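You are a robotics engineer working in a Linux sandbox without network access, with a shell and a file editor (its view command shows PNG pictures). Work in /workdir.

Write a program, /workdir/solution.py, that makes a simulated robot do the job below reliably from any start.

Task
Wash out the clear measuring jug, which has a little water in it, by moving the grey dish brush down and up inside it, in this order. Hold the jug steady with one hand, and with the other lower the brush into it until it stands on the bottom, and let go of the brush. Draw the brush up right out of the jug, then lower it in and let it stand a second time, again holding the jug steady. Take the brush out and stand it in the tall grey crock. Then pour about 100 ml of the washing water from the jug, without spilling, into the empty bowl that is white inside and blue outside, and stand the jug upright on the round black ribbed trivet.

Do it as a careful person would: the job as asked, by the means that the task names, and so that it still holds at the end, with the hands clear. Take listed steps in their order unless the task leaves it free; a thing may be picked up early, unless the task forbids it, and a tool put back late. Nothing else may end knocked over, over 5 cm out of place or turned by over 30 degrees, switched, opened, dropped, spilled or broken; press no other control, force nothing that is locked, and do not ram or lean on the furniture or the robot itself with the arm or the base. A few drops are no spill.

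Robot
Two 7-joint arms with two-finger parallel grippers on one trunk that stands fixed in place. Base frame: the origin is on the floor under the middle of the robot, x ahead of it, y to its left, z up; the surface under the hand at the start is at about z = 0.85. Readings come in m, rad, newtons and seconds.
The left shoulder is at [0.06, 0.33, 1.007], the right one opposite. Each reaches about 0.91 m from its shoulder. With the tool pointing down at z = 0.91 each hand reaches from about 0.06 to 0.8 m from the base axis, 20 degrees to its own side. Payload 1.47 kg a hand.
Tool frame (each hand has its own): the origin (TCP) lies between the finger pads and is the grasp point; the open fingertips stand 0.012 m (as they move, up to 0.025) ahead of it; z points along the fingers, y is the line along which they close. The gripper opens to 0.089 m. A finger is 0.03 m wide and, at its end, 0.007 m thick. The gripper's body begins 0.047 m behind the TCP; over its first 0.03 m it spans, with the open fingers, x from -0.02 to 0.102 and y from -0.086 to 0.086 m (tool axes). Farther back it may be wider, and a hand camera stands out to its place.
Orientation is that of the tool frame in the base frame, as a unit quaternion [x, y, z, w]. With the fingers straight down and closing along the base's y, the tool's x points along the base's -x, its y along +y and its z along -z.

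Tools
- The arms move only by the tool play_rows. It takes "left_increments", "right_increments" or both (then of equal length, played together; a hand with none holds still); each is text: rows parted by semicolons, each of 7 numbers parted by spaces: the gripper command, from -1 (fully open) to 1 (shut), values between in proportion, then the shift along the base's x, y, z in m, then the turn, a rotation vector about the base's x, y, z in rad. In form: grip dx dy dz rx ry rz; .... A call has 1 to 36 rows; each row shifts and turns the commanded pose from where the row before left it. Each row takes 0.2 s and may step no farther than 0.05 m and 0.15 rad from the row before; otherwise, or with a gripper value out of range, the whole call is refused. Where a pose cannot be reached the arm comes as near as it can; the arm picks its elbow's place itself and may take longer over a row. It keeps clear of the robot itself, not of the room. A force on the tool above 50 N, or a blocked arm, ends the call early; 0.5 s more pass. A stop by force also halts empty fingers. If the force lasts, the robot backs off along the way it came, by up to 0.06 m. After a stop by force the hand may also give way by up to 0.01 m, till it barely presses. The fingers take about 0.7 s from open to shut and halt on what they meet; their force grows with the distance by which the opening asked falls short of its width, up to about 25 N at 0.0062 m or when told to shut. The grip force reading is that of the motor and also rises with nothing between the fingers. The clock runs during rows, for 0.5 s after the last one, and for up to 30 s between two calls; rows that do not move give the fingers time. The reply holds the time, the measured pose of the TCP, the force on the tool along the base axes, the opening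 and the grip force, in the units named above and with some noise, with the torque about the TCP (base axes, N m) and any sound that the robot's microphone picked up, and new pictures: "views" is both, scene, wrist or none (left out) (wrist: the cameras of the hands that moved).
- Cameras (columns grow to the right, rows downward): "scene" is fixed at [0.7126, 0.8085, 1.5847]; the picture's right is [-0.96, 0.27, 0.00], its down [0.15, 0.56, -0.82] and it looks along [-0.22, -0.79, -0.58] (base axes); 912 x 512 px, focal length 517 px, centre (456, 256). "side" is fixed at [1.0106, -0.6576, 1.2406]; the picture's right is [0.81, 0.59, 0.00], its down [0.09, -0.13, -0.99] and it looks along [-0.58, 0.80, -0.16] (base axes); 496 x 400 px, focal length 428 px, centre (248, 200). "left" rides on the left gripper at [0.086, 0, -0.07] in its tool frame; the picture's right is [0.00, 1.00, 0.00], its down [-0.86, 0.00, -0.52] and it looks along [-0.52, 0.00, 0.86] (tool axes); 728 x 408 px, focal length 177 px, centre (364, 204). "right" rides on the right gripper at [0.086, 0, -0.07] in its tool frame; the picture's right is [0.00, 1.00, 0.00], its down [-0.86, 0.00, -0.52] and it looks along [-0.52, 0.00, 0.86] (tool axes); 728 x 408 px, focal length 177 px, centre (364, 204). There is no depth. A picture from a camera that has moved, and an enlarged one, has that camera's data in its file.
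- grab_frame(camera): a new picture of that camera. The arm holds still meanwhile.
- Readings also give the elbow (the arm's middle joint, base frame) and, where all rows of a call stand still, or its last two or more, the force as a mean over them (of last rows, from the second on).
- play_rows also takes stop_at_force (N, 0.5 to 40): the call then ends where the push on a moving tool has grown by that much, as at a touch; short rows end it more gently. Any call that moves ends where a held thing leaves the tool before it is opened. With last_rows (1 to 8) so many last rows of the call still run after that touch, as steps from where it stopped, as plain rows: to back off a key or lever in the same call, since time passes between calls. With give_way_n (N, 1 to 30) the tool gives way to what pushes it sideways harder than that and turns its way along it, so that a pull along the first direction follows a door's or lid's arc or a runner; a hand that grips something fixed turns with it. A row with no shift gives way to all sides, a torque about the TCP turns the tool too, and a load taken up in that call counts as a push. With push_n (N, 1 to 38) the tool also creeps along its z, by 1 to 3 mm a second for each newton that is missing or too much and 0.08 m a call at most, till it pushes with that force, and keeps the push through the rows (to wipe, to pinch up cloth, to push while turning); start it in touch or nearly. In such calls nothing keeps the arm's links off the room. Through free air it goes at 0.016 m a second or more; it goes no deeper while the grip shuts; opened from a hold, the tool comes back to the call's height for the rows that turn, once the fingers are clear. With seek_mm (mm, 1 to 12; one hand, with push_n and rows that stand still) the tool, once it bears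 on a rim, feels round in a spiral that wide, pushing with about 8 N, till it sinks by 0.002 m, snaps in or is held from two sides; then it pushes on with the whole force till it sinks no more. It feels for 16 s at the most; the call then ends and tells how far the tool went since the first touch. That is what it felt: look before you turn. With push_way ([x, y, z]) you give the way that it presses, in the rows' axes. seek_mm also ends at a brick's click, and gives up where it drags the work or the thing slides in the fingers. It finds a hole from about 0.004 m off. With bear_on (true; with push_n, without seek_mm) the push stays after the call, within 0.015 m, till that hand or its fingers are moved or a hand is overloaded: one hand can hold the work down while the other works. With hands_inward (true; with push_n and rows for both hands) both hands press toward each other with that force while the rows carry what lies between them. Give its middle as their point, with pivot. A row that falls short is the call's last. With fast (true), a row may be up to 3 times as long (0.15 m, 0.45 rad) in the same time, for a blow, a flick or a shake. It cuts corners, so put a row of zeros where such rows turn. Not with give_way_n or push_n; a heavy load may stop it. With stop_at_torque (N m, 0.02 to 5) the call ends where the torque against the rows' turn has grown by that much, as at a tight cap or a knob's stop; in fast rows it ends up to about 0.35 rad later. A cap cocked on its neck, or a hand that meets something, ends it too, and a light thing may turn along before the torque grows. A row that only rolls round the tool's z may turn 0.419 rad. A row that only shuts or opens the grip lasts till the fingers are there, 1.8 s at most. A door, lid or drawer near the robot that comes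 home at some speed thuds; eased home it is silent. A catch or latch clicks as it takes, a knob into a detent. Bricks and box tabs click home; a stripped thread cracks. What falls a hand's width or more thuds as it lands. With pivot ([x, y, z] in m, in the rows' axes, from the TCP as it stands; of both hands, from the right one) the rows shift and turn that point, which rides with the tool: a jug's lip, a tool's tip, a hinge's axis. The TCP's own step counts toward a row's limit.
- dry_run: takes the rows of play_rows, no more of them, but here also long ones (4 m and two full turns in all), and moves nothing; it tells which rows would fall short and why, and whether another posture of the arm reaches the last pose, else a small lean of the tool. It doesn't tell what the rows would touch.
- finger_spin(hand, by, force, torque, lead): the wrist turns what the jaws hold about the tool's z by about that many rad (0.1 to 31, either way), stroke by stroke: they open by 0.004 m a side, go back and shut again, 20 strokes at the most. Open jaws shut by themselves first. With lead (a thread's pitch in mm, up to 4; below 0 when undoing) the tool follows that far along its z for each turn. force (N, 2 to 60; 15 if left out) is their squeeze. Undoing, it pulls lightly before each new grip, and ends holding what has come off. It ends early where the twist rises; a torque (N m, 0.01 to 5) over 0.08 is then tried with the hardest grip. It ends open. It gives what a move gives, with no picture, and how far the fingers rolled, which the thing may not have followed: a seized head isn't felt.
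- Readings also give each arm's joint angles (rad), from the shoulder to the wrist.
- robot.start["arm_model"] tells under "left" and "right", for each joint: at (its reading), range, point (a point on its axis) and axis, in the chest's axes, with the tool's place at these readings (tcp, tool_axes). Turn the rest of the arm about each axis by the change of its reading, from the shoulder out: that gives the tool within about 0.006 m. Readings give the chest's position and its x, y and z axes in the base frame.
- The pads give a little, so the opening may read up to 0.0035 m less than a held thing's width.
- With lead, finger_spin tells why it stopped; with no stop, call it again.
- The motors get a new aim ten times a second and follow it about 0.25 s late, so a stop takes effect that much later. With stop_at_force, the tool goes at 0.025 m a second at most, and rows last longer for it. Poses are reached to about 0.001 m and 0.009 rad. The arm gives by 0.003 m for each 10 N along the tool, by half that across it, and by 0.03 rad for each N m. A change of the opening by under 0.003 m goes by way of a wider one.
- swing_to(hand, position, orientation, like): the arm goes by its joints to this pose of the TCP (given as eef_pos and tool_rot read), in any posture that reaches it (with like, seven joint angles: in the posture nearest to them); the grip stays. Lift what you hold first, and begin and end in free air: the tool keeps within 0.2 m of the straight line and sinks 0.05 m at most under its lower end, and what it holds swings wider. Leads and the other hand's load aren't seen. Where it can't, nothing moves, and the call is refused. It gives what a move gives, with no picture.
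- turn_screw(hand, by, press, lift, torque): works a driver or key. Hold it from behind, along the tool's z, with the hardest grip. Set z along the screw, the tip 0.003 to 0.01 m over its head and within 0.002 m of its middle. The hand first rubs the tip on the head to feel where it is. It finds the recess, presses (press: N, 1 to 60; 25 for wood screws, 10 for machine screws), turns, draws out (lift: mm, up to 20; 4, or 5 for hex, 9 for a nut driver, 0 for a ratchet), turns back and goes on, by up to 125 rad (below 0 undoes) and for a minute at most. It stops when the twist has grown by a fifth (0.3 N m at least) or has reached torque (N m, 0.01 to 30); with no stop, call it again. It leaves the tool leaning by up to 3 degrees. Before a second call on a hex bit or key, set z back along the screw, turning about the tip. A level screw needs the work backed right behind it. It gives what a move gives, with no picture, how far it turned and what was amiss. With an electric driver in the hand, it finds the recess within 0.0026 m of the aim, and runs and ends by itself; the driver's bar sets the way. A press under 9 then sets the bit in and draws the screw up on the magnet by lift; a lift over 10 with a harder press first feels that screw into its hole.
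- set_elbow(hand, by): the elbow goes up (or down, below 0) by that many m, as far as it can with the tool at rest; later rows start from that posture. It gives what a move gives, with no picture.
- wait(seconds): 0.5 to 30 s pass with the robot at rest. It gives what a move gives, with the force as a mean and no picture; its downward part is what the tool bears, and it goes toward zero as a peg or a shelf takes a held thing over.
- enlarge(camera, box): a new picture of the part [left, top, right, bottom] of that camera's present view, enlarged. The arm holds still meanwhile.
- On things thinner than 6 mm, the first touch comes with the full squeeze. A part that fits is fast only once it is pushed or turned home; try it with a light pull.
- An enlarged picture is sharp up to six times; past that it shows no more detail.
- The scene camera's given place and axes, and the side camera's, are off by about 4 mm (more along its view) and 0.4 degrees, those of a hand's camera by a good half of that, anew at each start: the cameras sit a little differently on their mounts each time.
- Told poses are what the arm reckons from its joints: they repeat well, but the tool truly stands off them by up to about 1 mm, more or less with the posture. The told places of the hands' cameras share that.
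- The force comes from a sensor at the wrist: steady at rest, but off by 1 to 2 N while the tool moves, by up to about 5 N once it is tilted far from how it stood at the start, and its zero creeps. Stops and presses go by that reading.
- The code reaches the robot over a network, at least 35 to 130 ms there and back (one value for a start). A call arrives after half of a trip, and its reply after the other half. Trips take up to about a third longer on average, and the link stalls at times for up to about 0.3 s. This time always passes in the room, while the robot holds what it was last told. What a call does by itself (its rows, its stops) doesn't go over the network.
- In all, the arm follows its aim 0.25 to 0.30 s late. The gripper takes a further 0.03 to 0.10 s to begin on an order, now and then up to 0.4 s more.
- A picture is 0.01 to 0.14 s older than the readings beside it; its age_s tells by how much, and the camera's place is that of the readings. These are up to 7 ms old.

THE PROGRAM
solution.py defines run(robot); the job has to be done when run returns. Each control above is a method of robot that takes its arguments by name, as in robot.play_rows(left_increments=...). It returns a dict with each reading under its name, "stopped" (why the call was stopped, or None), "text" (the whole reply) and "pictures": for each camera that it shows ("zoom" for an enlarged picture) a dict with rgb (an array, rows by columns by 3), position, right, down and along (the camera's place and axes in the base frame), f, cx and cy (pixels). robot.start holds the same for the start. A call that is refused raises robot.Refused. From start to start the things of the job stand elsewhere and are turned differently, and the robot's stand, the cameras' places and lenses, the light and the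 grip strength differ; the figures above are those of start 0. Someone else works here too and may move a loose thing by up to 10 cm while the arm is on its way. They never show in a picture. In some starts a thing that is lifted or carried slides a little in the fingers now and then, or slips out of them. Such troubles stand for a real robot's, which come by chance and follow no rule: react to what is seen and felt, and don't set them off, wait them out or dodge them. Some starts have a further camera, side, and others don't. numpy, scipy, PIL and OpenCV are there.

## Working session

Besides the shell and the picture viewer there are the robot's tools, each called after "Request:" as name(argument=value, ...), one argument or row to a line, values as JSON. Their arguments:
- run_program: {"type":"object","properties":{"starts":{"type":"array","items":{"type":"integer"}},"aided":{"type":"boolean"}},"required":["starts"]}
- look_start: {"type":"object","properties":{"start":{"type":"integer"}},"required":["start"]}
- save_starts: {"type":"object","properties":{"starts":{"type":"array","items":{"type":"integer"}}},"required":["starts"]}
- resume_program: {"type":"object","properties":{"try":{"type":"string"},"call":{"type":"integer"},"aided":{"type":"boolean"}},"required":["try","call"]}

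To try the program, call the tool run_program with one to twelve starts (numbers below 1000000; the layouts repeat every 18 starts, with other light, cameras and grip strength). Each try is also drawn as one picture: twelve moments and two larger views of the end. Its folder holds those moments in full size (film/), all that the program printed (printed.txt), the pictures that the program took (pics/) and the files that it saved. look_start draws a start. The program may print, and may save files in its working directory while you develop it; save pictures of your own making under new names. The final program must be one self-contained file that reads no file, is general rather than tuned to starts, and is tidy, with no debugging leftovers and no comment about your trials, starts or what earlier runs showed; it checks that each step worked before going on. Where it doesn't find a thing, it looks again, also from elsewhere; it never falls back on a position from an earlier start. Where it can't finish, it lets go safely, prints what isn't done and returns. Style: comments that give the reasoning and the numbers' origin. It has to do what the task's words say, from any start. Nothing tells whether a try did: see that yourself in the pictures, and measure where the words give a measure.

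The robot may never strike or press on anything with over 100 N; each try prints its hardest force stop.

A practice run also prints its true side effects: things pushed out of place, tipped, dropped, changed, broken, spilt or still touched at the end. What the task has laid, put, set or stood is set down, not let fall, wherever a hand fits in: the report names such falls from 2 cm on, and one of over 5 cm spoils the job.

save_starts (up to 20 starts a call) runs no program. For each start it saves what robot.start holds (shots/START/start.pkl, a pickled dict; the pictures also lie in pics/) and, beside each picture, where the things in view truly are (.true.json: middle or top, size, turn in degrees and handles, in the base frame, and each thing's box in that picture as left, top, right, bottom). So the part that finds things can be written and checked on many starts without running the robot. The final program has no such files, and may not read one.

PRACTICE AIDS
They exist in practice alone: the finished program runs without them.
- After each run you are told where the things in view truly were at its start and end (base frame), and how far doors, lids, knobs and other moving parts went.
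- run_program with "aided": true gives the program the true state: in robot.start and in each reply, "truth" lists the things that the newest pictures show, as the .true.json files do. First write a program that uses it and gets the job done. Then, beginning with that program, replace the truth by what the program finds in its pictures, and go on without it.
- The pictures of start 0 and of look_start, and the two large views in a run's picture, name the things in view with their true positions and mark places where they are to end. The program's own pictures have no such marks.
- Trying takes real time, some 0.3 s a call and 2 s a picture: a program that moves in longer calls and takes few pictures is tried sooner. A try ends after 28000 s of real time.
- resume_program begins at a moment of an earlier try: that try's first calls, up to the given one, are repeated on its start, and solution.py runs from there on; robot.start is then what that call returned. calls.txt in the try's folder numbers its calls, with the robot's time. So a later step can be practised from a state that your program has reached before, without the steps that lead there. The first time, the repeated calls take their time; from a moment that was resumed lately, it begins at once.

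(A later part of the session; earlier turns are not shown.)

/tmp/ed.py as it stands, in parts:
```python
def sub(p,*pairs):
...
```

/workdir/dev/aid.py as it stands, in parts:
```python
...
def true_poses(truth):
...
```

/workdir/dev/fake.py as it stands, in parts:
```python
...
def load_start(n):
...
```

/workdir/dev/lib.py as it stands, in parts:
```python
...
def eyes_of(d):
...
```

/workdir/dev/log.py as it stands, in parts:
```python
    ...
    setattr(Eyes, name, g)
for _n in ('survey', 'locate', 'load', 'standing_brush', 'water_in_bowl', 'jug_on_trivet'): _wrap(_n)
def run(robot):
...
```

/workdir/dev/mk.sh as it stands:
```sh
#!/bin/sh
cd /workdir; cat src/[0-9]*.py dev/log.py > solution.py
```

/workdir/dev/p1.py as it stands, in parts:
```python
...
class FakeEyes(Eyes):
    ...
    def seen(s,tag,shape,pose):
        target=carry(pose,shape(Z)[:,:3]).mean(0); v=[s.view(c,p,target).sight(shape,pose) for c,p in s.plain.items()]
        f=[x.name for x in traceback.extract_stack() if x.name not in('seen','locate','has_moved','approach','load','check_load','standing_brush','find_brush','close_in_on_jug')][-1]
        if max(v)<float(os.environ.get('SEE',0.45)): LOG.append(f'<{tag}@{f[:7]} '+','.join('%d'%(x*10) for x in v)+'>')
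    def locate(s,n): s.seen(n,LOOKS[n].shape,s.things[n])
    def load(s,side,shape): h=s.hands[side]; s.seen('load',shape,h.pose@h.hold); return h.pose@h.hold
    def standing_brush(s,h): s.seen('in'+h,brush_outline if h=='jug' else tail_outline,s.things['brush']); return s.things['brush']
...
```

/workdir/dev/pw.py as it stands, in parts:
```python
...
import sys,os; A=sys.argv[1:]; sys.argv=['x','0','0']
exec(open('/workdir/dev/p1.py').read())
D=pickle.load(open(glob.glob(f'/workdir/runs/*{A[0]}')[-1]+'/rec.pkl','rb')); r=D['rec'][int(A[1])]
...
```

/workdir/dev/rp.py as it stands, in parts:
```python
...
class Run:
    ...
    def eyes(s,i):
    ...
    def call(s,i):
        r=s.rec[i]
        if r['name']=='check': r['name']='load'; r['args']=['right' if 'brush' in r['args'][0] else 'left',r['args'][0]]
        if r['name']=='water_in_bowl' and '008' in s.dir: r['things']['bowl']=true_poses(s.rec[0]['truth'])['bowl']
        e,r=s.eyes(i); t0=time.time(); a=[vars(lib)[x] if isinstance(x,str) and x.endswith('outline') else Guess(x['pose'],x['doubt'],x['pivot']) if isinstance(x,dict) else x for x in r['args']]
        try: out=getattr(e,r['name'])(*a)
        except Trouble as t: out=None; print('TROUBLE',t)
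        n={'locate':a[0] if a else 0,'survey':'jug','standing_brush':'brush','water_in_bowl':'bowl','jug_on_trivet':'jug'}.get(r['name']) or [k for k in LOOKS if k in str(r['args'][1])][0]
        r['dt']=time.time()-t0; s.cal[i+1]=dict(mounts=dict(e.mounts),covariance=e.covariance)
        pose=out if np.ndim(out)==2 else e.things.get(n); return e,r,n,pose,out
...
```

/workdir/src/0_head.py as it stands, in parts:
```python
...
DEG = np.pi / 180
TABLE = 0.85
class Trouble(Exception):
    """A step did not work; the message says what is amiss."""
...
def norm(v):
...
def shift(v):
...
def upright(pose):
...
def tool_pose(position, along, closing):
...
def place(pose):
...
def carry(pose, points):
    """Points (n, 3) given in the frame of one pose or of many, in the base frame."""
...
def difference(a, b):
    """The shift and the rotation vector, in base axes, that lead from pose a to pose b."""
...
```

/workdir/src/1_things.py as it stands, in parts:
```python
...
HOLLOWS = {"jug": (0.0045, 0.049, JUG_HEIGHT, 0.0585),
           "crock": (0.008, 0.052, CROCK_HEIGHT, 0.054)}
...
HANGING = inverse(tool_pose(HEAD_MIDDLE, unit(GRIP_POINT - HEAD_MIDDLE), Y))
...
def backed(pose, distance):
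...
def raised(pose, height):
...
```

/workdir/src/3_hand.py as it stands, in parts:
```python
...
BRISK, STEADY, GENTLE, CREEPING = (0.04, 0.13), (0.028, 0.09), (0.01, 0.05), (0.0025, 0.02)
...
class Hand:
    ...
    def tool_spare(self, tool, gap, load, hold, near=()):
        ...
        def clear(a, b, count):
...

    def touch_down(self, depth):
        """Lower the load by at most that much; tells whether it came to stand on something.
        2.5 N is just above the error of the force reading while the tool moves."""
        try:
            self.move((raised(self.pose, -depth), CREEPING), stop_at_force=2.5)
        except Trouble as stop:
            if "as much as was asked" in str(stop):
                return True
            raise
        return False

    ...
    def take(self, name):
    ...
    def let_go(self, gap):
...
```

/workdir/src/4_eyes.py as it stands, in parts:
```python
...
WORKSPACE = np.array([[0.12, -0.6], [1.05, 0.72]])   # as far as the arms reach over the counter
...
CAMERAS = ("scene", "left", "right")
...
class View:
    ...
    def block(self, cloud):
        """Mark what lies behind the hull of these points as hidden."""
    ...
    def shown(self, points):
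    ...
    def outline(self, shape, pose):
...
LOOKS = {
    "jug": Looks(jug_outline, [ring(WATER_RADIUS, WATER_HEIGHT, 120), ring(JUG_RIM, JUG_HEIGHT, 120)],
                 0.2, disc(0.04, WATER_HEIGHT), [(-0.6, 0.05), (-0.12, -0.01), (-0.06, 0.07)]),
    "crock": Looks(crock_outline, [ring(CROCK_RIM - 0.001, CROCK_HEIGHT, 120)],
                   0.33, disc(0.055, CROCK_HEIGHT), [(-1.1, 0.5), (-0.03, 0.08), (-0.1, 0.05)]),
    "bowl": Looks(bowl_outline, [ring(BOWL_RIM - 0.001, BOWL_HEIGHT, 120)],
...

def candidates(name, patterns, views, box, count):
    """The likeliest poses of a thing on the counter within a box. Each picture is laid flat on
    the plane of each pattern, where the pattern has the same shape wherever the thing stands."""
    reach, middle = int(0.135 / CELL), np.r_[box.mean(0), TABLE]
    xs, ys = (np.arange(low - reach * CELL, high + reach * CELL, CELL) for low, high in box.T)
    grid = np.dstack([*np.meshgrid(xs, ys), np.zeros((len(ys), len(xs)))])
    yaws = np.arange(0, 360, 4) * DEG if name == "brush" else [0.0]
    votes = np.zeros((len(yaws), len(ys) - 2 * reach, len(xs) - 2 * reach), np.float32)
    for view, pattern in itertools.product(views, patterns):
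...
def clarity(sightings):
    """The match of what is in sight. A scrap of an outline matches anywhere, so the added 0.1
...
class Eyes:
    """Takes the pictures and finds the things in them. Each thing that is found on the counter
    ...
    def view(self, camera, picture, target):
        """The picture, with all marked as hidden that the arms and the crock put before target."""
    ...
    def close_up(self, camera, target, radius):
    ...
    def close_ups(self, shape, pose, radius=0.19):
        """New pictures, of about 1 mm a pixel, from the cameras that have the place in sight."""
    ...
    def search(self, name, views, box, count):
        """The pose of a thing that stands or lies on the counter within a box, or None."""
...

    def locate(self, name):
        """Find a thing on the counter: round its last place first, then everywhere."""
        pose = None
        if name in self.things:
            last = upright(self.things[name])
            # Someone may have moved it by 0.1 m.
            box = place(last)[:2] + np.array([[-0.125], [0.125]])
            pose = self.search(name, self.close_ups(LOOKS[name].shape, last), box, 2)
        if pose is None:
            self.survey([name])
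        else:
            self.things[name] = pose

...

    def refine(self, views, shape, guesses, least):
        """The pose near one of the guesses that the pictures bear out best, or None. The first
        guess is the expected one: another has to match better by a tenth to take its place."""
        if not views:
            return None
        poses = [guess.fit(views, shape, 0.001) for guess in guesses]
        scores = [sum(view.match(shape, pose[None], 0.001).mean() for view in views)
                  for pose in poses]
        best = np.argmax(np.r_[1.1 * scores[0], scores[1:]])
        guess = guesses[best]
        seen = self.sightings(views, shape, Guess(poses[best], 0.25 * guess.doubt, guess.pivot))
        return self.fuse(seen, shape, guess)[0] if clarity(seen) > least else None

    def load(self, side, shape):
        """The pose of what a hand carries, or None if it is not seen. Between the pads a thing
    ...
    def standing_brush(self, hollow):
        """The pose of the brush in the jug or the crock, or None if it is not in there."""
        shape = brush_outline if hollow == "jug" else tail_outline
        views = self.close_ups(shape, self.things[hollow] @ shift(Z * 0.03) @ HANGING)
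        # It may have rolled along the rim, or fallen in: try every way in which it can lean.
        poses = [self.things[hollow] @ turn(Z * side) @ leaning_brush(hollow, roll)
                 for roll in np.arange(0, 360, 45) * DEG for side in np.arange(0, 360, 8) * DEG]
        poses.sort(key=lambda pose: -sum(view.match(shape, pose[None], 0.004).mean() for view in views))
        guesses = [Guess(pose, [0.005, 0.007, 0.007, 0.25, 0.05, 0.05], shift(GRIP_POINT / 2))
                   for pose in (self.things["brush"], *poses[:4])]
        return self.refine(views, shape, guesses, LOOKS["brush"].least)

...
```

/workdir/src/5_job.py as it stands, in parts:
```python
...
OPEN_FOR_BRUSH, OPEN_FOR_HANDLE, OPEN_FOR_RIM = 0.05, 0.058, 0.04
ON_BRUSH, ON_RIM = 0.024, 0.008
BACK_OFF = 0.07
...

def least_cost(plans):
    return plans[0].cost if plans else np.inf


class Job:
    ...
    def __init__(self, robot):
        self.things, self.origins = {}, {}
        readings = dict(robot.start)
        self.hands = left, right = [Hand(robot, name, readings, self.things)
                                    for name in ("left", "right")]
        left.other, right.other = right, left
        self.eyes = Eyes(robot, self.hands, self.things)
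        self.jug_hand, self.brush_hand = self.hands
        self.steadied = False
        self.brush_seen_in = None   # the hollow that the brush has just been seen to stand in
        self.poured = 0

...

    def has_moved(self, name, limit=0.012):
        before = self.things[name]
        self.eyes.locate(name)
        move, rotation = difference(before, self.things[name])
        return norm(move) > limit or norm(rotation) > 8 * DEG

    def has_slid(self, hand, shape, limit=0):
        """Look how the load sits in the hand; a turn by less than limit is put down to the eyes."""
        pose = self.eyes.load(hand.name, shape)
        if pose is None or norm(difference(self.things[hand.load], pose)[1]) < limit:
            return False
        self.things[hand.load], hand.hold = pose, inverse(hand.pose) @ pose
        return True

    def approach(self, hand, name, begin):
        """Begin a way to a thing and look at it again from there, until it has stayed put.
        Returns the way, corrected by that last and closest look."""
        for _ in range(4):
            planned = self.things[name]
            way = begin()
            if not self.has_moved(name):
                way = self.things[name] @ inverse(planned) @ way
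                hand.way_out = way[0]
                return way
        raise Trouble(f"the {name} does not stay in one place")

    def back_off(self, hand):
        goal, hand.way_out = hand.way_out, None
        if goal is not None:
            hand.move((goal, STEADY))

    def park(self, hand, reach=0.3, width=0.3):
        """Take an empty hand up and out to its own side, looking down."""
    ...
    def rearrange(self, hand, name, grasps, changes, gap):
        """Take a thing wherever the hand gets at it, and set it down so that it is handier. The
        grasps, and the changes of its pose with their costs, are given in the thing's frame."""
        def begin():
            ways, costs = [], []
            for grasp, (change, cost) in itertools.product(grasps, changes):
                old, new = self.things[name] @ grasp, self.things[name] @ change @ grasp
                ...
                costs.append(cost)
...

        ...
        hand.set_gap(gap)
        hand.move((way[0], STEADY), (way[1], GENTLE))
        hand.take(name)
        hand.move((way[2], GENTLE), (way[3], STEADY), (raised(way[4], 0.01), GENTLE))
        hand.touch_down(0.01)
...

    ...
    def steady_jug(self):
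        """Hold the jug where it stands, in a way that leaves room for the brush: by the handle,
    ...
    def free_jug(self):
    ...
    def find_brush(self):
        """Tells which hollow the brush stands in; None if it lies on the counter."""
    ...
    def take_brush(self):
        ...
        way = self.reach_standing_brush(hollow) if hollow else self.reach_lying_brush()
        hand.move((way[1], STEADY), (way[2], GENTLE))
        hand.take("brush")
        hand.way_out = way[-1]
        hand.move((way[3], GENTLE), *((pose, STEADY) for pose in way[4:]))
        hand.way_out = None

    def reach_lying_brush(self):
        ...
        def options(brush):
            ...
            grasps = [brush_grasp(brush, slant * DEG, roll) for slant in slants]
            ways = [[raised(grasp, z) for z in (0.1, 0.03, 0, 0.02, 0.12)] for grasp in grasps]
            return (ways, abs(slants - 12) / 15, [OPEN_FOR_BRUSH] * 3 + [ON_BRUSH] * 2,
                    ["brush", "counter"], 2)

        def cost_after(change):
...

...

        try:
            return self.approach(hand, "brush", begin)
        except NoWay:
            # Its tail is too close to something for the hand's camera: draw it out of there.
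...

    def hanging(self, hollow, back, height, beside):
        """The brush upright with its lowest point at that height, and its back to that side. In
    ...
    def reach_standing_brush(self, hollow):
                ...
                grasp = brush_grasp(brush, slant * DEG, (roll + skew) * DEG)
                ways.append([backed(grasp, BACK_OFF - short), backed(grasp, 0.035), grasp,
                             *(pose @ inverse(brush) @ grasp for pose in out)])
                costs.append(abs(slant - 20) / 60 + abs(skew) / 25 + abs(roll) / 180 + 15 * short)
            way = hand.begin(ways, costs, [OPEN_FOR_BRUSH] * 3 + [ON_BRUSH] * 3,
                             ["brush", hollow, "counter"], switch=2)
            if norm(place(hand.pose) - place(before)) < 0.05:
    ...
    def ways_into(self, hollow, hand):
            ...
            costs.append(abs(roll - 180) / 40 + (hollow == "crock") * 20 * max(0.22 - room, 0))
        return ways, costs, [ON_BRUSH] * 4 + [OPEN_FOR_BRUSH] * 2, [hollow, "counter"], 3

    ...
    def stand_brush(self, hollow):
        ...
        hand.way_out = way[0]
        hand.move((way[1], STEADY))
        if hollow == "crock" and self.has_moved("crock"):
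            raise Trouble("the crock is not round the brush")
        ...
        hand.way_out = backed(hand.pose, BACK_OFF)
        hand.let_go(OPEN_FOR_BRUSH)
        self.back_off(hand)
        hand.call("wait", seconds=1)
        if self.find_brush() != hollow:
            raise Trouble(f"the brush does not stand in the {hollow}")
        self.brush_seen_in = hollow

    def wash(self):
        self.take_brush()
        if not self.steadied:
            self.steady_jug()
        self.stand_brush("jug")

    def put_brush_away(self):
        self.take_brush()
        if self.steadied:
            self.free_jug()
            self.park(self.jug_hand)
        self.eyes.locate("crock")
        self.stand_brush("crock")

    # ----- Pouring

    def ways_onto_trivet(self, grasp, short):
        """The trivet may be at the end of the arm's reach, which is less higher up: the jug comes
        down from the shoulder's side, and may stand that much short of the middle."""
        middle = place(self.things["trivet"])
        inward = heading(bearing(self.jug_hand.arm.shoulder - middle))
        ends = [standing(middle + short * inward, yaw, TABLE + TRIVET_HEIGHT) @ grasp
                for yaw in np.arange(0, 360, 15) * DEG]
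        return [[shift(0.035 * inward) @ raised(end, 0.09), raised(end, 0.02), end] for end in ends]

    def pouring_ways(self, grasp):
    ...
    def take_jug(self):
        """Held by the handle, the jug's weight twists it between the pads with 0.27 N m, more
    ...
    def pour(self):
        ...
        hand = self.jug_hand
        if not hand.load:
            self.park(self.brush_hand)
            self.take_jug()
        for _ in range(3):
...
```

```bash
cd /workdir/dev; export OMP_NUM_THREADS=1; python3 rp.py 013_start68 | cut -c1-170 | sed -n 5,21p; R=.2 python3 rp.py 013_start68 6 7 >/dev/null; WHY=reach_standing_brush python3 pw.py 013_start68 6 'job.brush_seen_in="jug"; job.steadied=True; job.take_brush()' | cut -c1-900
```

```text
4 locate jug 0.6s 0.49 x1 2/2  [0 0 0] yaw -114/-114 tilt 0.0/0 
5 load brush 0.9s 0.56 x1 2/2  [-1  0  0] yaw 62/69 tilt 92.6/93 | before [-1  0  0] yaw 76/69 tilt 93.0/93
6 standi brush 1.9s 0.59 x0 1/3  [-2  0  2] yaw -140/-139 tilt 61.3/62 | before [ 4 -4  1] yaw -138/-139 tilt 64.5/62
7 standi brush 1.8s 0.59 x0 1/3  [-3 -2  2] yaw -139/-139 tilt 61.5/62 | before [-2  0  2] yaw -140/-139 tilt 61.3/62
8 standi brush 1.9s 0.63 x1 2/3  [-1 -3  2] yaw -141/-140 tilt 62.1/61 | before [-4 -2  3] yaw -139/-140 tilt 61.5/61
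9 standi brush 1.8s 0.56 x1 2/3  [ 0 -1  1] yaw -139/-140 tilt 60.2/61 | before [-1 -3  2] yaw -141/-140 tilt 62.1/61
10 standi brush 1.8s 0.54 x1 2/3  [0 1 2] yaw -139/-140 tilt 60.5/61 | before [ 0 -1  1] yaw -139/-140 tilt 60.2/61
11 locate jug 0.6s 0.47 x1 2/2  [0 0 0] yaw -113/-113 tilt 0.0/0 
12 locate jug 0.3s 0.40 x0 1/1  [2 0 0] yaw -115/-113 tilt 0.0/0 
13 load brush 0.9s 0.47 x1 2/2  [-1  0  0] yaw 76/81 tilt 93.0/93 | before [-1 -1  2] yaw 77/81 tilt 93.2/93
14 standi brush 1.2s 0.56 x0 1/2  [-2  0  2] yaw -72/-72 tilt 61.8/62 | before [-5 -1  3] yaw -72/-72 tilt 64.6/62
15 locate crock 0.3s 0.57 x3 2/2  [-1  0  0] 
16 locate crock 0.2s 0.55 x2 2/2  [-1  0  0] 
17 load brush 1.3s 0.51 x4 3/3  [-1  1 -2] yaw 24/17 tilt 92.8/94 | before [-2 -2  2] yaw -18/17 tilt 93.3/94
18 locate crock 0.3s 0.51 x2 2/2  [-1  0  0] 
19 standi brush 0.4s 0.56 x2 1/1  [-29  33  -2] yaw -91/164 tilt 106.2/62 | before [-4  4  0] yaw 165/164 tilt 62.8/62
20 locate jug 0.7s 0.52 x4 3/3  [1 0 0] yaw -114/-114 tilt 0.0/0 
[('noik', 30), ((2, 'other arm', 14), 14), ((0, 'other arm', 5), 12), ((2, 'other arm', 7), 10), ((0, 'other arm', 4), 9), ((0, 'other arm', 11), 7), ((1, 'other arm', 11), 7), ((2, 'other arm', 13), 6), ((0, 'other arm', 10), 6), ((1, 'other arm', 7), 5), ((0, 'other arm', 7), 4), ((0, 'other arm', 0), 3), ((2, 'other arm', 11), 2), ((0, 'other arm', 3), 2), ((0, 'other arm', 9), 2), ((0, 'other arm', 6), 1)]
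TROUBLE the right hand cannot get to the brush
reach_st:
```

View /workdir/view/z.png

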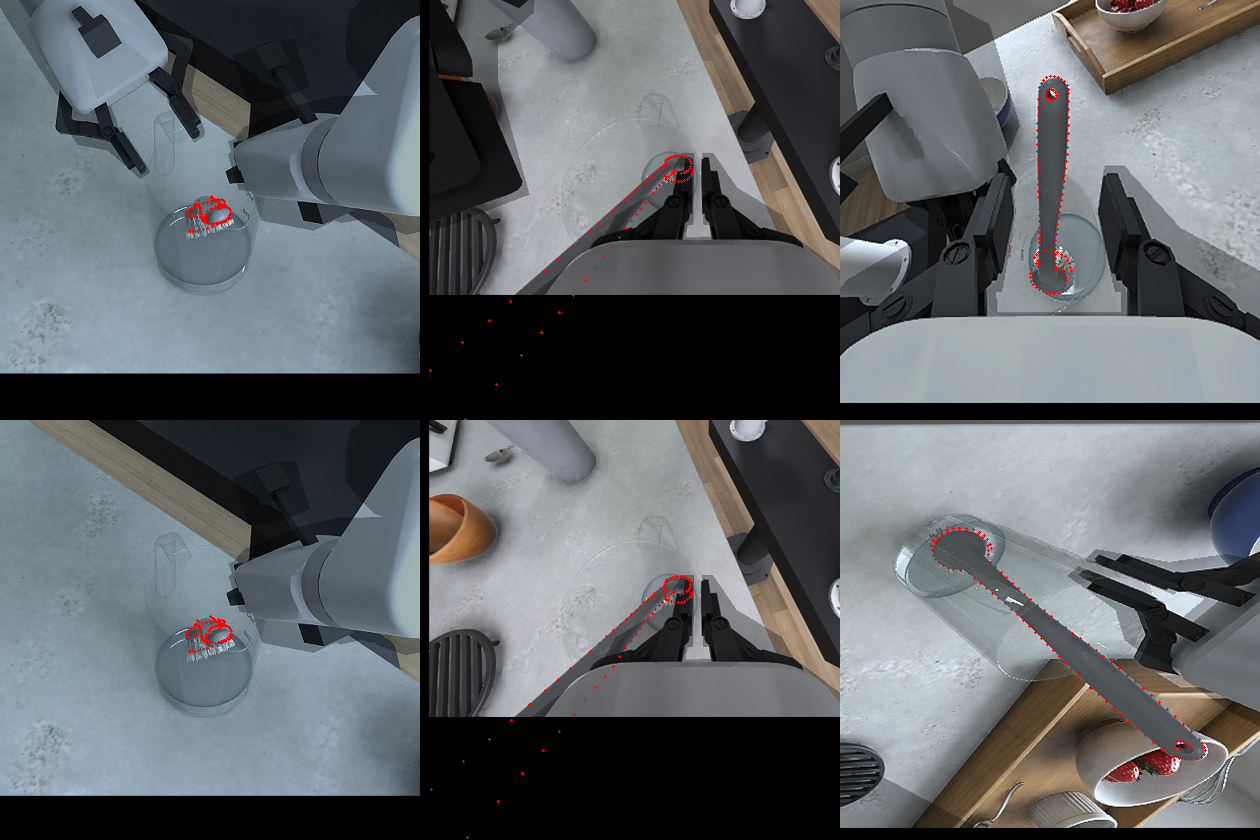

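```bash
cd /workdir/dev; export OMP_NUM_THREADS=1; cat lib.py | head -40; cat > v5.py <<'E'
# true vs false brush matches: v5.py A B   (false = true brush masked out, all rests)
from lib import *
import lib
last={}
fu=Eyes.fuse
def fuse(s,S,*a):
    last.setdefault('S',S); return fu(s,S,*a)
Eyes.fuse=fuse
def stats():
    S=last.pop('S',None)
    if S is None: return '-'
    parts=[slice(0,30),slice(30,60),slice(60,85),slice(85,None)]
    sh=[x.view.shown(carry(x.pose,x.view.outline(brush_outline,x.pose)[:,:3])) for x in S]
    P=[sum(x.matches[p].mean() for x in S)/(sum(h[p].mean() for h in sh)+.1) for p in parts]
    return '%.2f n%d '%(clarity(S),len(S))+' '.join('%.2f'%p for p in P)
for n in range(int(sys.argv[1]),int(sys.argv[2])):
    d=load_start(n); e=eyes_of(d); T=true_poses(d['truth']); mid=np.r_[WORKSPACE.mean(0),TABLE]
    V=[e.view(c,p,mid) for c,p in e.plain.items()]
    for k in('crock','bowl','trivet','jug'): e.things[k]=e.search(k,V,WORKSPACE,6)
    last.clear(); box=WORKSPACE.clip(max=.8); e.search('brush',V,box,6); a=stats()
    for v in V: v.block(carry(T['brush'],np.array(list(itertools.product((-.15,.15),(-.04,.04),(0,.04)))))); v.fields={}
    e.things['brush']=raised(T['brush'],.2); p=e.search('brush',V,box,6)
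    print(n,'true',a,'| false',stats(),'' if p is None else np.round(place(p)[:2],2),flush=True)
E
(timeout 560 python3 v5.py 0 12 > /tmp/a.txt 2>&1 & timeout 560 python3 v5.py 12 24 > /tmp/b.txt 2>&1; wait); cat /tmp/a.txt /tmp/b.txt
```

```text
import sys,time,glob; sys.path.insert(0,'/workdir/dev')
from fake import load_start
from vis import tile
for f in sorted(glob.glob('/workdir/src/[0-9]*.py'))+['/workdir/dev/aid.py']: exec(compile(open(f).read(),f,'exec'))
class Stub:
    def __init__(s,d): s.start=d
def eyes_of(d):
    things={}; H=[Hand(None,h,d,things) for h in('left','right')]; H[0].other,H[1].other=H[::-1]
    return Eyes(Stub(d),H,things)
def draw(v,items,scale=1):
    im=cv2.resize((v.rgb[:,:,::-1]*(0.6+0.4*v.open[...,None])).astype('u1'),None,fx=scale,fy=scale,interpolation=cv2.INTER_CUBIC)
    for shape,pose,col in items:
        for q in v.pixels(carry(pose,v.outline(shape,pose)[:,:3])): cv2.circle(im,tuple(np.clip((q+.5)*scale,-9999,9999).astype(int).tolist()),1,col,-1)
    return im
0 true 0.41 n3 0.51 0.59 0.37 0.20 | false - 
1 true 0.29 n3 0.32 0.44 0.26 0.16 | false - 
2 true 0.41 n3 0.58 0.59 0.23 0.25 | false - 
3 true 0.33 n3 0.47 0.44 0.22 0.21 | false - 
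4 true 0.37 n3 0.62 0.39 0.29 0.20 | false - 
5 true 0.38 n3 0.50 0.52 0.31 0.23 | false - 
6 true 0.43 n3 0.52 0.61 0.44 0.23 | false - 
7 true 0.34 n3 0.40 0.45 0.41 0.15 | false - 
8 true 0.46 n3 0.61 0.66 0.27 0.32 | false - 
9 true 0.45 n3 0.56 0.63 0.29 0.31 | false 0.34 n2 0.68 0.52 0.07 0.13 [ 0.71 -0.62]
10 true 0.34 n3 0.34 0.54 0.38 0.14 | false - 
11 true 0.44 n3 0.73 0.57 0.23 0.25 | false 0.26 n3 0.26 0.34 0.54 0.05 [ 0.65 -0.34]
12 true 0.34 n3 0.53 0.40 0.25 0.21 | false - 
13 true 0.34 n3 0.40 0.54 0.30 0.18 | false - 
14 true 0.36 n3 0.41 0.52 0.34 0.19 | false - 
15 true 0.42 n3 0.59 0.55 0.32 0.25 | false - 
16 true 0.38 n3 0.50 0.49 0.37 0.19 | false - 
17 true 0.40 n3 0.55 0.55 0.28 0.25 | false - 
18 true 0.43 n3 0.54 0.63 0.38 0.22 | false - 
19 true 0.39 n3 0.48 0.53 0.27 0.28 | false 0.26 n3 0.34 0.34 0.29 0.11 [0.61 0.22]
20 true 0.34 n3 0.47 0.44 0.20 0.24 | false - 
21 true 0.36 n3 0.53 0.41 0.25 0.25 | false - 
22 true 0.36 n3 0.59 0.44 0.29 0.15 | false - 
23 true 0.43 n3 0.55 0.64 0.31 0.26 | false - 
```

```bash
cd /workdir/dev; export OMP_NUM_THREADS=1; python3 - <<'E'
s=open('v5.py').read()
s=s.replace("return '%.2f n%d '%(clarity(S),len(S))+' '.join('%.2f'%p for p in P)","Q=np.array([[p.mean() for p in np.array_split(x.matches,4)] for x in S]).max(0); return '%.2f/%d/%.2f'%(clarity(S),len(S),Q.min())")
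s=s.replace("for n in range(int(sys.argv[1]),int(sys.argv[2])):","for n in range(int(sys.argv[1]),int(sys.argv[2])) if __name__=='__main__' else []:")
s=s.replace("    for v in V: v.block(","    if n%18 not in(9,11,1): print(n,a,end='; ',flush=True); continue\n    for v in V: v.block(")
open('v5.py','w').write(s)
open('v6.py','w').write('''
from v5 import *
from rp import Run
for d in sorted(glob.glob('/workdir/runs/01[0123]_*/rec.pkl')):
    R=Run(d.split('/')[-2]); o=[]
    for i,r in enumerate(R.rec):
        if r['name']=='locate' and r['args']==['brush'] and len(r['pics'])<4:
            last.clear(); R.call(i); o.append(stats())
    print(d.split('/')[-2],*o,flush=True)
''')
E
(timeout 560 python3 v5.py 0 38 > /tmp/a.txt 2>&1 & timeout 560 python3 v6.py > /tmp/b.txt 2>&1; wait); cat /tmp/a.txt /tmp/b.txt
```

```text
0 0.41/3/0.25; 1 true 0.29/3/0.20 | false - 
2 0.41/3/0.26; 3 0.33/3/0.21; 4 0.37/3/0.23; 5 0.38/3/0.28; 6 0.43/3/0.20; 7 0.34/3/0.17; 8 0.46/3/0.33; 9 true 0.45/3/0.28 | false 0.34/2/0.11 [ 0.71 -0.62]
10 0.34/3/0.14; 11 true 0.44/3/0.35 | false 0.26/3/0.13 [ 0.65 -0.34]
12 0.34/3/0.28; 13 0.34/3/0.17; 14 0.36/3/0.20; 15 0.42/3/0.26; 16 0.38/3/0.20; 17 0.40/3/0.22; 18 0.43/3/0.20; 19 true 0.39/3/0.29 | false 0.26/3/0.19 [0.61 0.22]
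20 0.34/3/0.24; 21 0.36/3/0.31; 22 0.36/3/0.19; 23 0.43/3/0.25; 24 0.40/3/0.27; 25 0.43/3/0.28; 26 0.40/3/0.21; 27 true 0.38/3/0.26 | false - 
28 0.36/3/0.19; 29 true 0.39/3/0.24 | false 0.35/2/0.09 [ 0.78 -0.57]
30 0.40/3/0.29; 31 0.39/3/0.29; 32 0.29/3/0.15; 33 0.42/3/0.24; 34 0.44/3/0.21; 35 0.37/3/0.18; 36 0.39/3/0.13; 37 true 0.36/3/0.27 | false - 
010_start16
010_start34
011_start22 0.55/3/0.40 0.58/3/0.41 0.50/3/0.36 0.54/3/0.40 0.34/3/0.15 0.52/3/0.40 0.54/3/0.39 0.46/3/0.43 0.45/3/0.41 0.44/3/0.36
011_start32
012_start38 0.54/3/0.36 0.53/3/0.38 0.54/3/0.39
012_start42 0.51/3/0.51 0.45/3/0.46
012_start43 0.47/3/0.39 0.47/3/0.39
012_start48 0.41/3/0.33 0.42/3/0.32
012_start50 0.50/3/0.40 0.51/3/0.37
012_start53 0.40/3/0.33 0.43/3/0.34
013_start54 0.50/3/0.45 0.49/3/0.42 0.50/3/0.40 0.52/3/0.39
013_start55 0.43/3/0.32 0.42/3/0.28
013_start57 0.47/3/0.32 0.49/3/0.38
013_start58 0.56/3/0.41 0.58/3/0.41
013_start59 0.52/3/0.45 0.50/3/0.44
013_start62 0.48/3/0.47 0.48/3/0.47
013_start63 0.51/3/0.32 0.53/3/0.36
013_start64 0.54/3/0.44 0.54/3/0.45 0.50/3/0.46 0.55/3/0.47
013_start65 0.54/3/0.33 0.52/2/0.40 0.32/2/0.14 0.26/2/0.13 0.27/2/0.24 0.32/2/0.02
013_start67 0.56/3/0.47 0.56/3/0.48
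013_start68 0.55/3/0.44 0.56/3/0.43
013_start69 0.54/3/0.35 0.56/3/0.34
```

```bash
cd /workdir/dev; export OMP_NUM_THREADS=1; python3 - <<'E'
from ed import sub
sub('src/4_eyes.py',
('    def locate(self, name):','    def refine('),
'''    def near_last_place(self, name):
        """The pose of a thing on the counter, which someone may have moved by 0.1 m, or None."""
        last = upright(self.things[name])
        return self.search(name, self.close_ups(LOOKS[name].shape, last), around(last, 0.125), 2)

    def locate(self, name):
        """Find a thing on the counter: round its last place first, then further afield."""
        pose = self.near_last_place(name)
        if pose is None:
            self.survey([name])
        else:
            self.things[name] = pose

    def survey(self, names):
        middle = np.r_[WORKSPACE.mean(0), TABLE]
        views = [self.close_up(camera, middle, np.inf) for camera in CAMERAS]
        for name in names:
            box = WORKSPACE
            if name == "brush":
                # Long grey edges look much like it, so it is only searched for where it can be:
                # within the 0.8 m that a hand reaches pointing down, and near to where it fell.
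                box = around(self.things[name], 0.28) if name in self.things else box.clip(max=0.8)
            pose = self.search(name, views, box, 6)
            if pose is None:
                raise Trouble(f"the {name} is not to be seen")
            self.things[name] = pose

''',
'''def candidates(name, patterns''','''def around(pose, reach):
    return place(pose)[:2] + np.array([[-reach], [reach]])


def candidates(name, patterns''',
'''        views = self.close_ups(shape, self.things[hollow] @ shift(Z * 0.03) @ HANGING)
''','''        mouth = place(self.things[hollow]) + Z * HOLLOWS[hollow][2]
        views = [self.close_up(camera, mouth, 0.19) for camera in CAMERAS]
''')
sub('src/3_hand.py',
'''    def touch_down(self, depth):''','''    def feel_way_to(self, goal):
        """Move slowly and stop at the first touch: a thing may have been moved into the way."""
        self.move((goal, GENTLE), stop_at_force=4)

    def touch_down(self, depth):''')
sub('src/5_job.py',
('    def has_moved(self','    def has_slid('),
'''    def has_moved(self, name, limit=0.012):
        before = self.things[name]
        self.eyes.locate(name)
        return differ(before, self.things[name], limit)

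''',
'''def least_cost(plans):''','''def differ(a, b, limit):
    move, rotation = difference(a, b)
    return norm(move) > limit or norm(rotation) > 8 * DEG


def least_cost(plans):''',
'''    def back_off(self, hand):''','''    def close_in(self, hand, name, before, grasp):
        """Bring the open fingers round a thing, and look whether it is still there. The hand may
        hide it now, so only seeing it elsewhere counts."""
        hand.move((before, STEADY))
        hand.feel_way_to(grasp)
        seen = self.eyes.near_last_place(name)
        if seen is not None and norm(place(seen) - place(self.things[name])) > 0.012:
            self.things[name] = seen
            raise Trouble(f"the {name} has been moved")

    def back_off(self, hand):''',
'''        hand.move((way[0], STEADY), (way[1], GENTLE))
        hand.take(name)''','''        self.close_in(hand, name, *way[:2])
        hand.take(name)''',
'''        hand.move((way[0], STEADY), (way[1], GENTLE))
        return way''','''        self.close_in(hand, "jug", *way[:2])
        return way''',
'''        hand.move((way[1], STEADY), (way[2], GENTLE))
        hand.take("brush")
        hand.way_out = way[-1]
        hand.move((way[3], GENTLE), *((pose, STEADY) for pose in way[4:]))''',
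'''        hand.take("brush")
        hand.way_out = way[-1]
        hand.move((way[2], GENTLE), *((pose, STEADY) for pose in way[3:]))''',
'''for z in (0.1, 0.03, 0, 0.02, 0.12)] for grasp in grasps]
            return (ways, abs(slants - 12) / 15, [OPEN_FOR_BRUSH] * 3 + [ON_BRUSH] * 2,
                    ["brush", "counter"], 2)''','''for z in (0.1, 0, 0.02, 0.12)] for grasp in grasps]
            return (ways, abs(slants - 12) / 15, [OPEN_FOR_BRUSH] * 2 + [ON_BRUSH] * 2,
                    ["brush", "counter"], 1)''',
('        try:\n            return self.approach(hand, "brush", begin)','    def hanging('),
'''        try:
            way = self.approach(hand, "brush", begin)
        except NoWay:
            # Its tail is too close to something for the hand's camera: draw it out of there.
            grasps = [tool_pose(X * x + Z * 0.029, -Z, Y * side)
                      for x in (-0.06, -0.02, 0.02) for side in (1, -1)]
            changes = shift([(0.05, 0, 0), (0.08, 0, 0), (0.03, 0.06, 0), (0.03, -0.06, 0)])
            changes = [(change, min(cost_after(change), 9) + 0.3 * k)
                       for k, change in enumerate(changes)]
            self.rearrange(hand, "brush", grasps, changes, OPEN_FOR_BRUSH)
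            way = self.approach(hand, "brush", begin)
        self.close_in(hand, "brush", *way[:2])
        return way

''',
'''                ways.append([backed(grasp, BACK_OFF - short), backed(grasp, 0.035), grasp,
''','''                ways.append([backed(grasp, BACK_OFF - short), grasp,
''',
'''[OPEN_FOR_BRUSH] * 3 + [ON_BRUSH] * 3,
                             ["brush", hollow, "counter"], switch=2)''','''[OPEN_FOR_BRUSH] * 2 + [ON_BRUSH] * 3,
                             ["brush", hollow, "counter"], switch=1)''',
'''        hand.way_out = way[0]
        return way

    def ways_into''','''        hand.way_out = way[0]
        hand.feel_way_to(way[1])
        return way

    def ways_into''',
'''        return ways, costs, [ON_BRUSH] * 4''','''        # For the same reason the open hand should have room to spare there.
        spare = hand.tool_spare(np.array(ways)[:, 3], OPEN_FOR_BRUSH, None, hand.hold, [hollow])
        costs += 2 * np.exp(-spare.clip(0) / 0.012)
        return ways, costs, [ON_BRUSH] * 4''',
'''        hand.move((way[1], STEADY))
        if hollow == "crock" and''','''        hand.feel_way_to(way[1])
        if hollow == "crock" and''',
('        hand.let_go(OPEN_FOR_BRUSH)\n        self.back_off(hand)\n        hand.call("wait"','    # ----- Pouring'),
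'''        hand.let_go(OPEN_FOR_BRUSH)
        self.brush_let_go = True
        self.back_off(hand)
        hand.call("wait", seconds=1)

    def check_brush(self, hollow):
        """If the brush is not to be seen at all, only this look is repeated, from elsewhere."""
        self.brush_seen_in = self.find_brush()
        self.brush_let_go = False
        if self.brush_seen_in != hollow:
            raise Trouble(f"the brush does not stand in the {hollow}")

    def wash(self):
        if not self.brush_let_go:
            self.take_brush()
            if not self.steadied:
                self.steady_jug()
            self.stand_brush("jug")
        self.check_brush("jug")

    def put_brush_away(self):
        if not self.brush_let_go:
            self.take_brush()
            if self.steadied:
                self.free_jug()
                self.park(self.jug_hand)
            self.eyes.locate("crock")
            self.stand_brush("crock")
            self.park(self.brush_hand)
        self.check_brush("crock")

''',
'''        self.steadied = False
        self.brush_seen_in = None   # the hollow''','''        self.steadied = False
        self.brush_let_go = False   # it has been stood somewhere, but not looked at since
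        self.brush_seen_in = None   # the hollow''',
'''        if not hand.load:
            self.park(self.brush_hand)
            self.take_jug()''','''        if not hand.load:
            self.take_jug()''',
'''def differ(a, b, limit):
    move, rotation = difference(a, b)
    return norm(move) > limit or norm(rotation) > 8 * DEG


''','',
'''        return differ(before, self.things[name], limit)
''','''        move, rotation = difference(before, self.things[name])
        return norm(move) > limit or norm(rotation) > 8 * DEG
''')
sub('dev/p1.py',"    def load(s,side,shape)","    def near_last_place(s,n): s.seen('soft'+n,LOOKS[n].shape,s.things[n]); return s.things[n]\n    def load(s,side,shape)","'seen','locate',","'seen','near_last_place','close_in','check_brush','locate',")
sub('dev/log.py',"('survey', 'locate',","('survey', 'locate', 'near_last_place',")
sub('dev/rp.py',"n={'locate':a[0] if a else 0,","n={'locate':a[0] if a else 0,'near_last_place':a[0] if a else 0,")
E
(python3 p1.py 0 9 > /tmp/a.txt 2>&1 &  python3 p1.py 9 18 > /tmp/b.txt 2>&1; wait); cat /tmp/a.txt /tmp/b.txt | grep -v ^Done | cut -c1-300
```

```text
0 yaw 22 95 ok t=129 cpu=6 steady_j:32/1.7 bring_br:2/2.9 bring_br:2/2.5 bring_br:2/2.4 bring_br:2/2.4 take_jug:9/0.9
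1 yaw 82 -96 ok t=129 cpu=6 reach_ly:1/2.5 steady_j:0/0.4 steady_j:2/1.7 take_jug:2/0.8
2 yaw 179 -111 ok t=141 cpu=6 reach_ly: rearrang:9/1.8 steady_j:0/0.0 steady_j:7/1.2 take_jug:8/1.0
3 yaw 89 -77 ok t=128 cpu=6 steady_j:0/0.2 steady_j:2/1.6 take_jug:2/0.9
4 yaw -165 155 ok t=124 cpu=6 steady_j:7/1.4 take_jug:6/1.0
5 yaw 90 -65 ok t=130 cpu=6 steady_j:0/0.4 steady_j:2/1.7 take_jug:9/0.9
6 yaw -8 82 ok t=129 cpu=5 steady_j:36/1.7 bring_br:2/2.9 bring_br:2/2.5 bring_br:2/2.4 bring_br:2/2.4 take_jug:9/1.7 put_jug_:11/2.3
7 yaw -44 92 ok t=134 cpu=7 steady_j:39/1.8(3s) bring_br:1/3.0 bring_br:1/2.5 bring_br:1/2.4 bring_br:1/2.4 take_jug:9/1.0
8 yaw 173 -94 ok t=126 cpu=7 steady_j:0/0.3 steady_j:7/1.3 take_jug:6/1.0
9 yaw 101 -78 ok t=128 cpu=6 steady_j:0/0.2 steady_j:2/1.6 take_jug:2/0.8
10 yaw 174 112 ok t=121 cpu=6 steady_j:7/1.2 take_jug:8/0.9
11 yaw -146 -177 ok t=132 cpu=5 steady_j:7/1.2 take_jug:2/1.4
12 yaw -15 -80 ok t=141 cpu=6 steady_j:0/0.3 steady_j:36/1.7 bring_br:2/2.9 bring_br:2/2.6 bring_br:2/2.4 bring_br:2/2.4 take_jug: rearrang:159/1.9 take_jug:5/2.4 put_jug_:29/2.2
13 yaw 90 3 ok t=132 cpu=6 steady_j:6/0.8 steady_j:2/1.6 take_jug:0/1.1
14 yaw -114 118 ok t=127 cpu=6 steady_j:16/1.7 bring_br:2/3.2 bring_br:2/2.8 reach_st:8/2.2 bring_br:2/3.0 bring_br:2/3.0 reach_st:8/2.1 take_jug:6/1.1
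15 yaw 88 -59 ok t=126 cpu=6 steady_j:3/0.5 steady_j:2/1.7 take_jug:2/0.9
16 yaw 2 78 ok t=136 cpu=6 steady_j:28/1.8 bring_br:2/2.8 bring_br:2/2.4 bring_br:2/2.4 bring_br:2/2.4 take_jug:5/1.9
17 yaw -22 -85 ok t=145 cpu=8 steady_j:0/0.2 steady_j:36/1.7 bring_br:2/2.9 bring_br:2/2.5 bring_br:2/2.4 bring_br:2/2.4 take_jug: rearrang:223/2.0 take_jug:1/1.0
```

```bash
cd /workdir; sh dev/mk.sh
```

```text
(no output)
```

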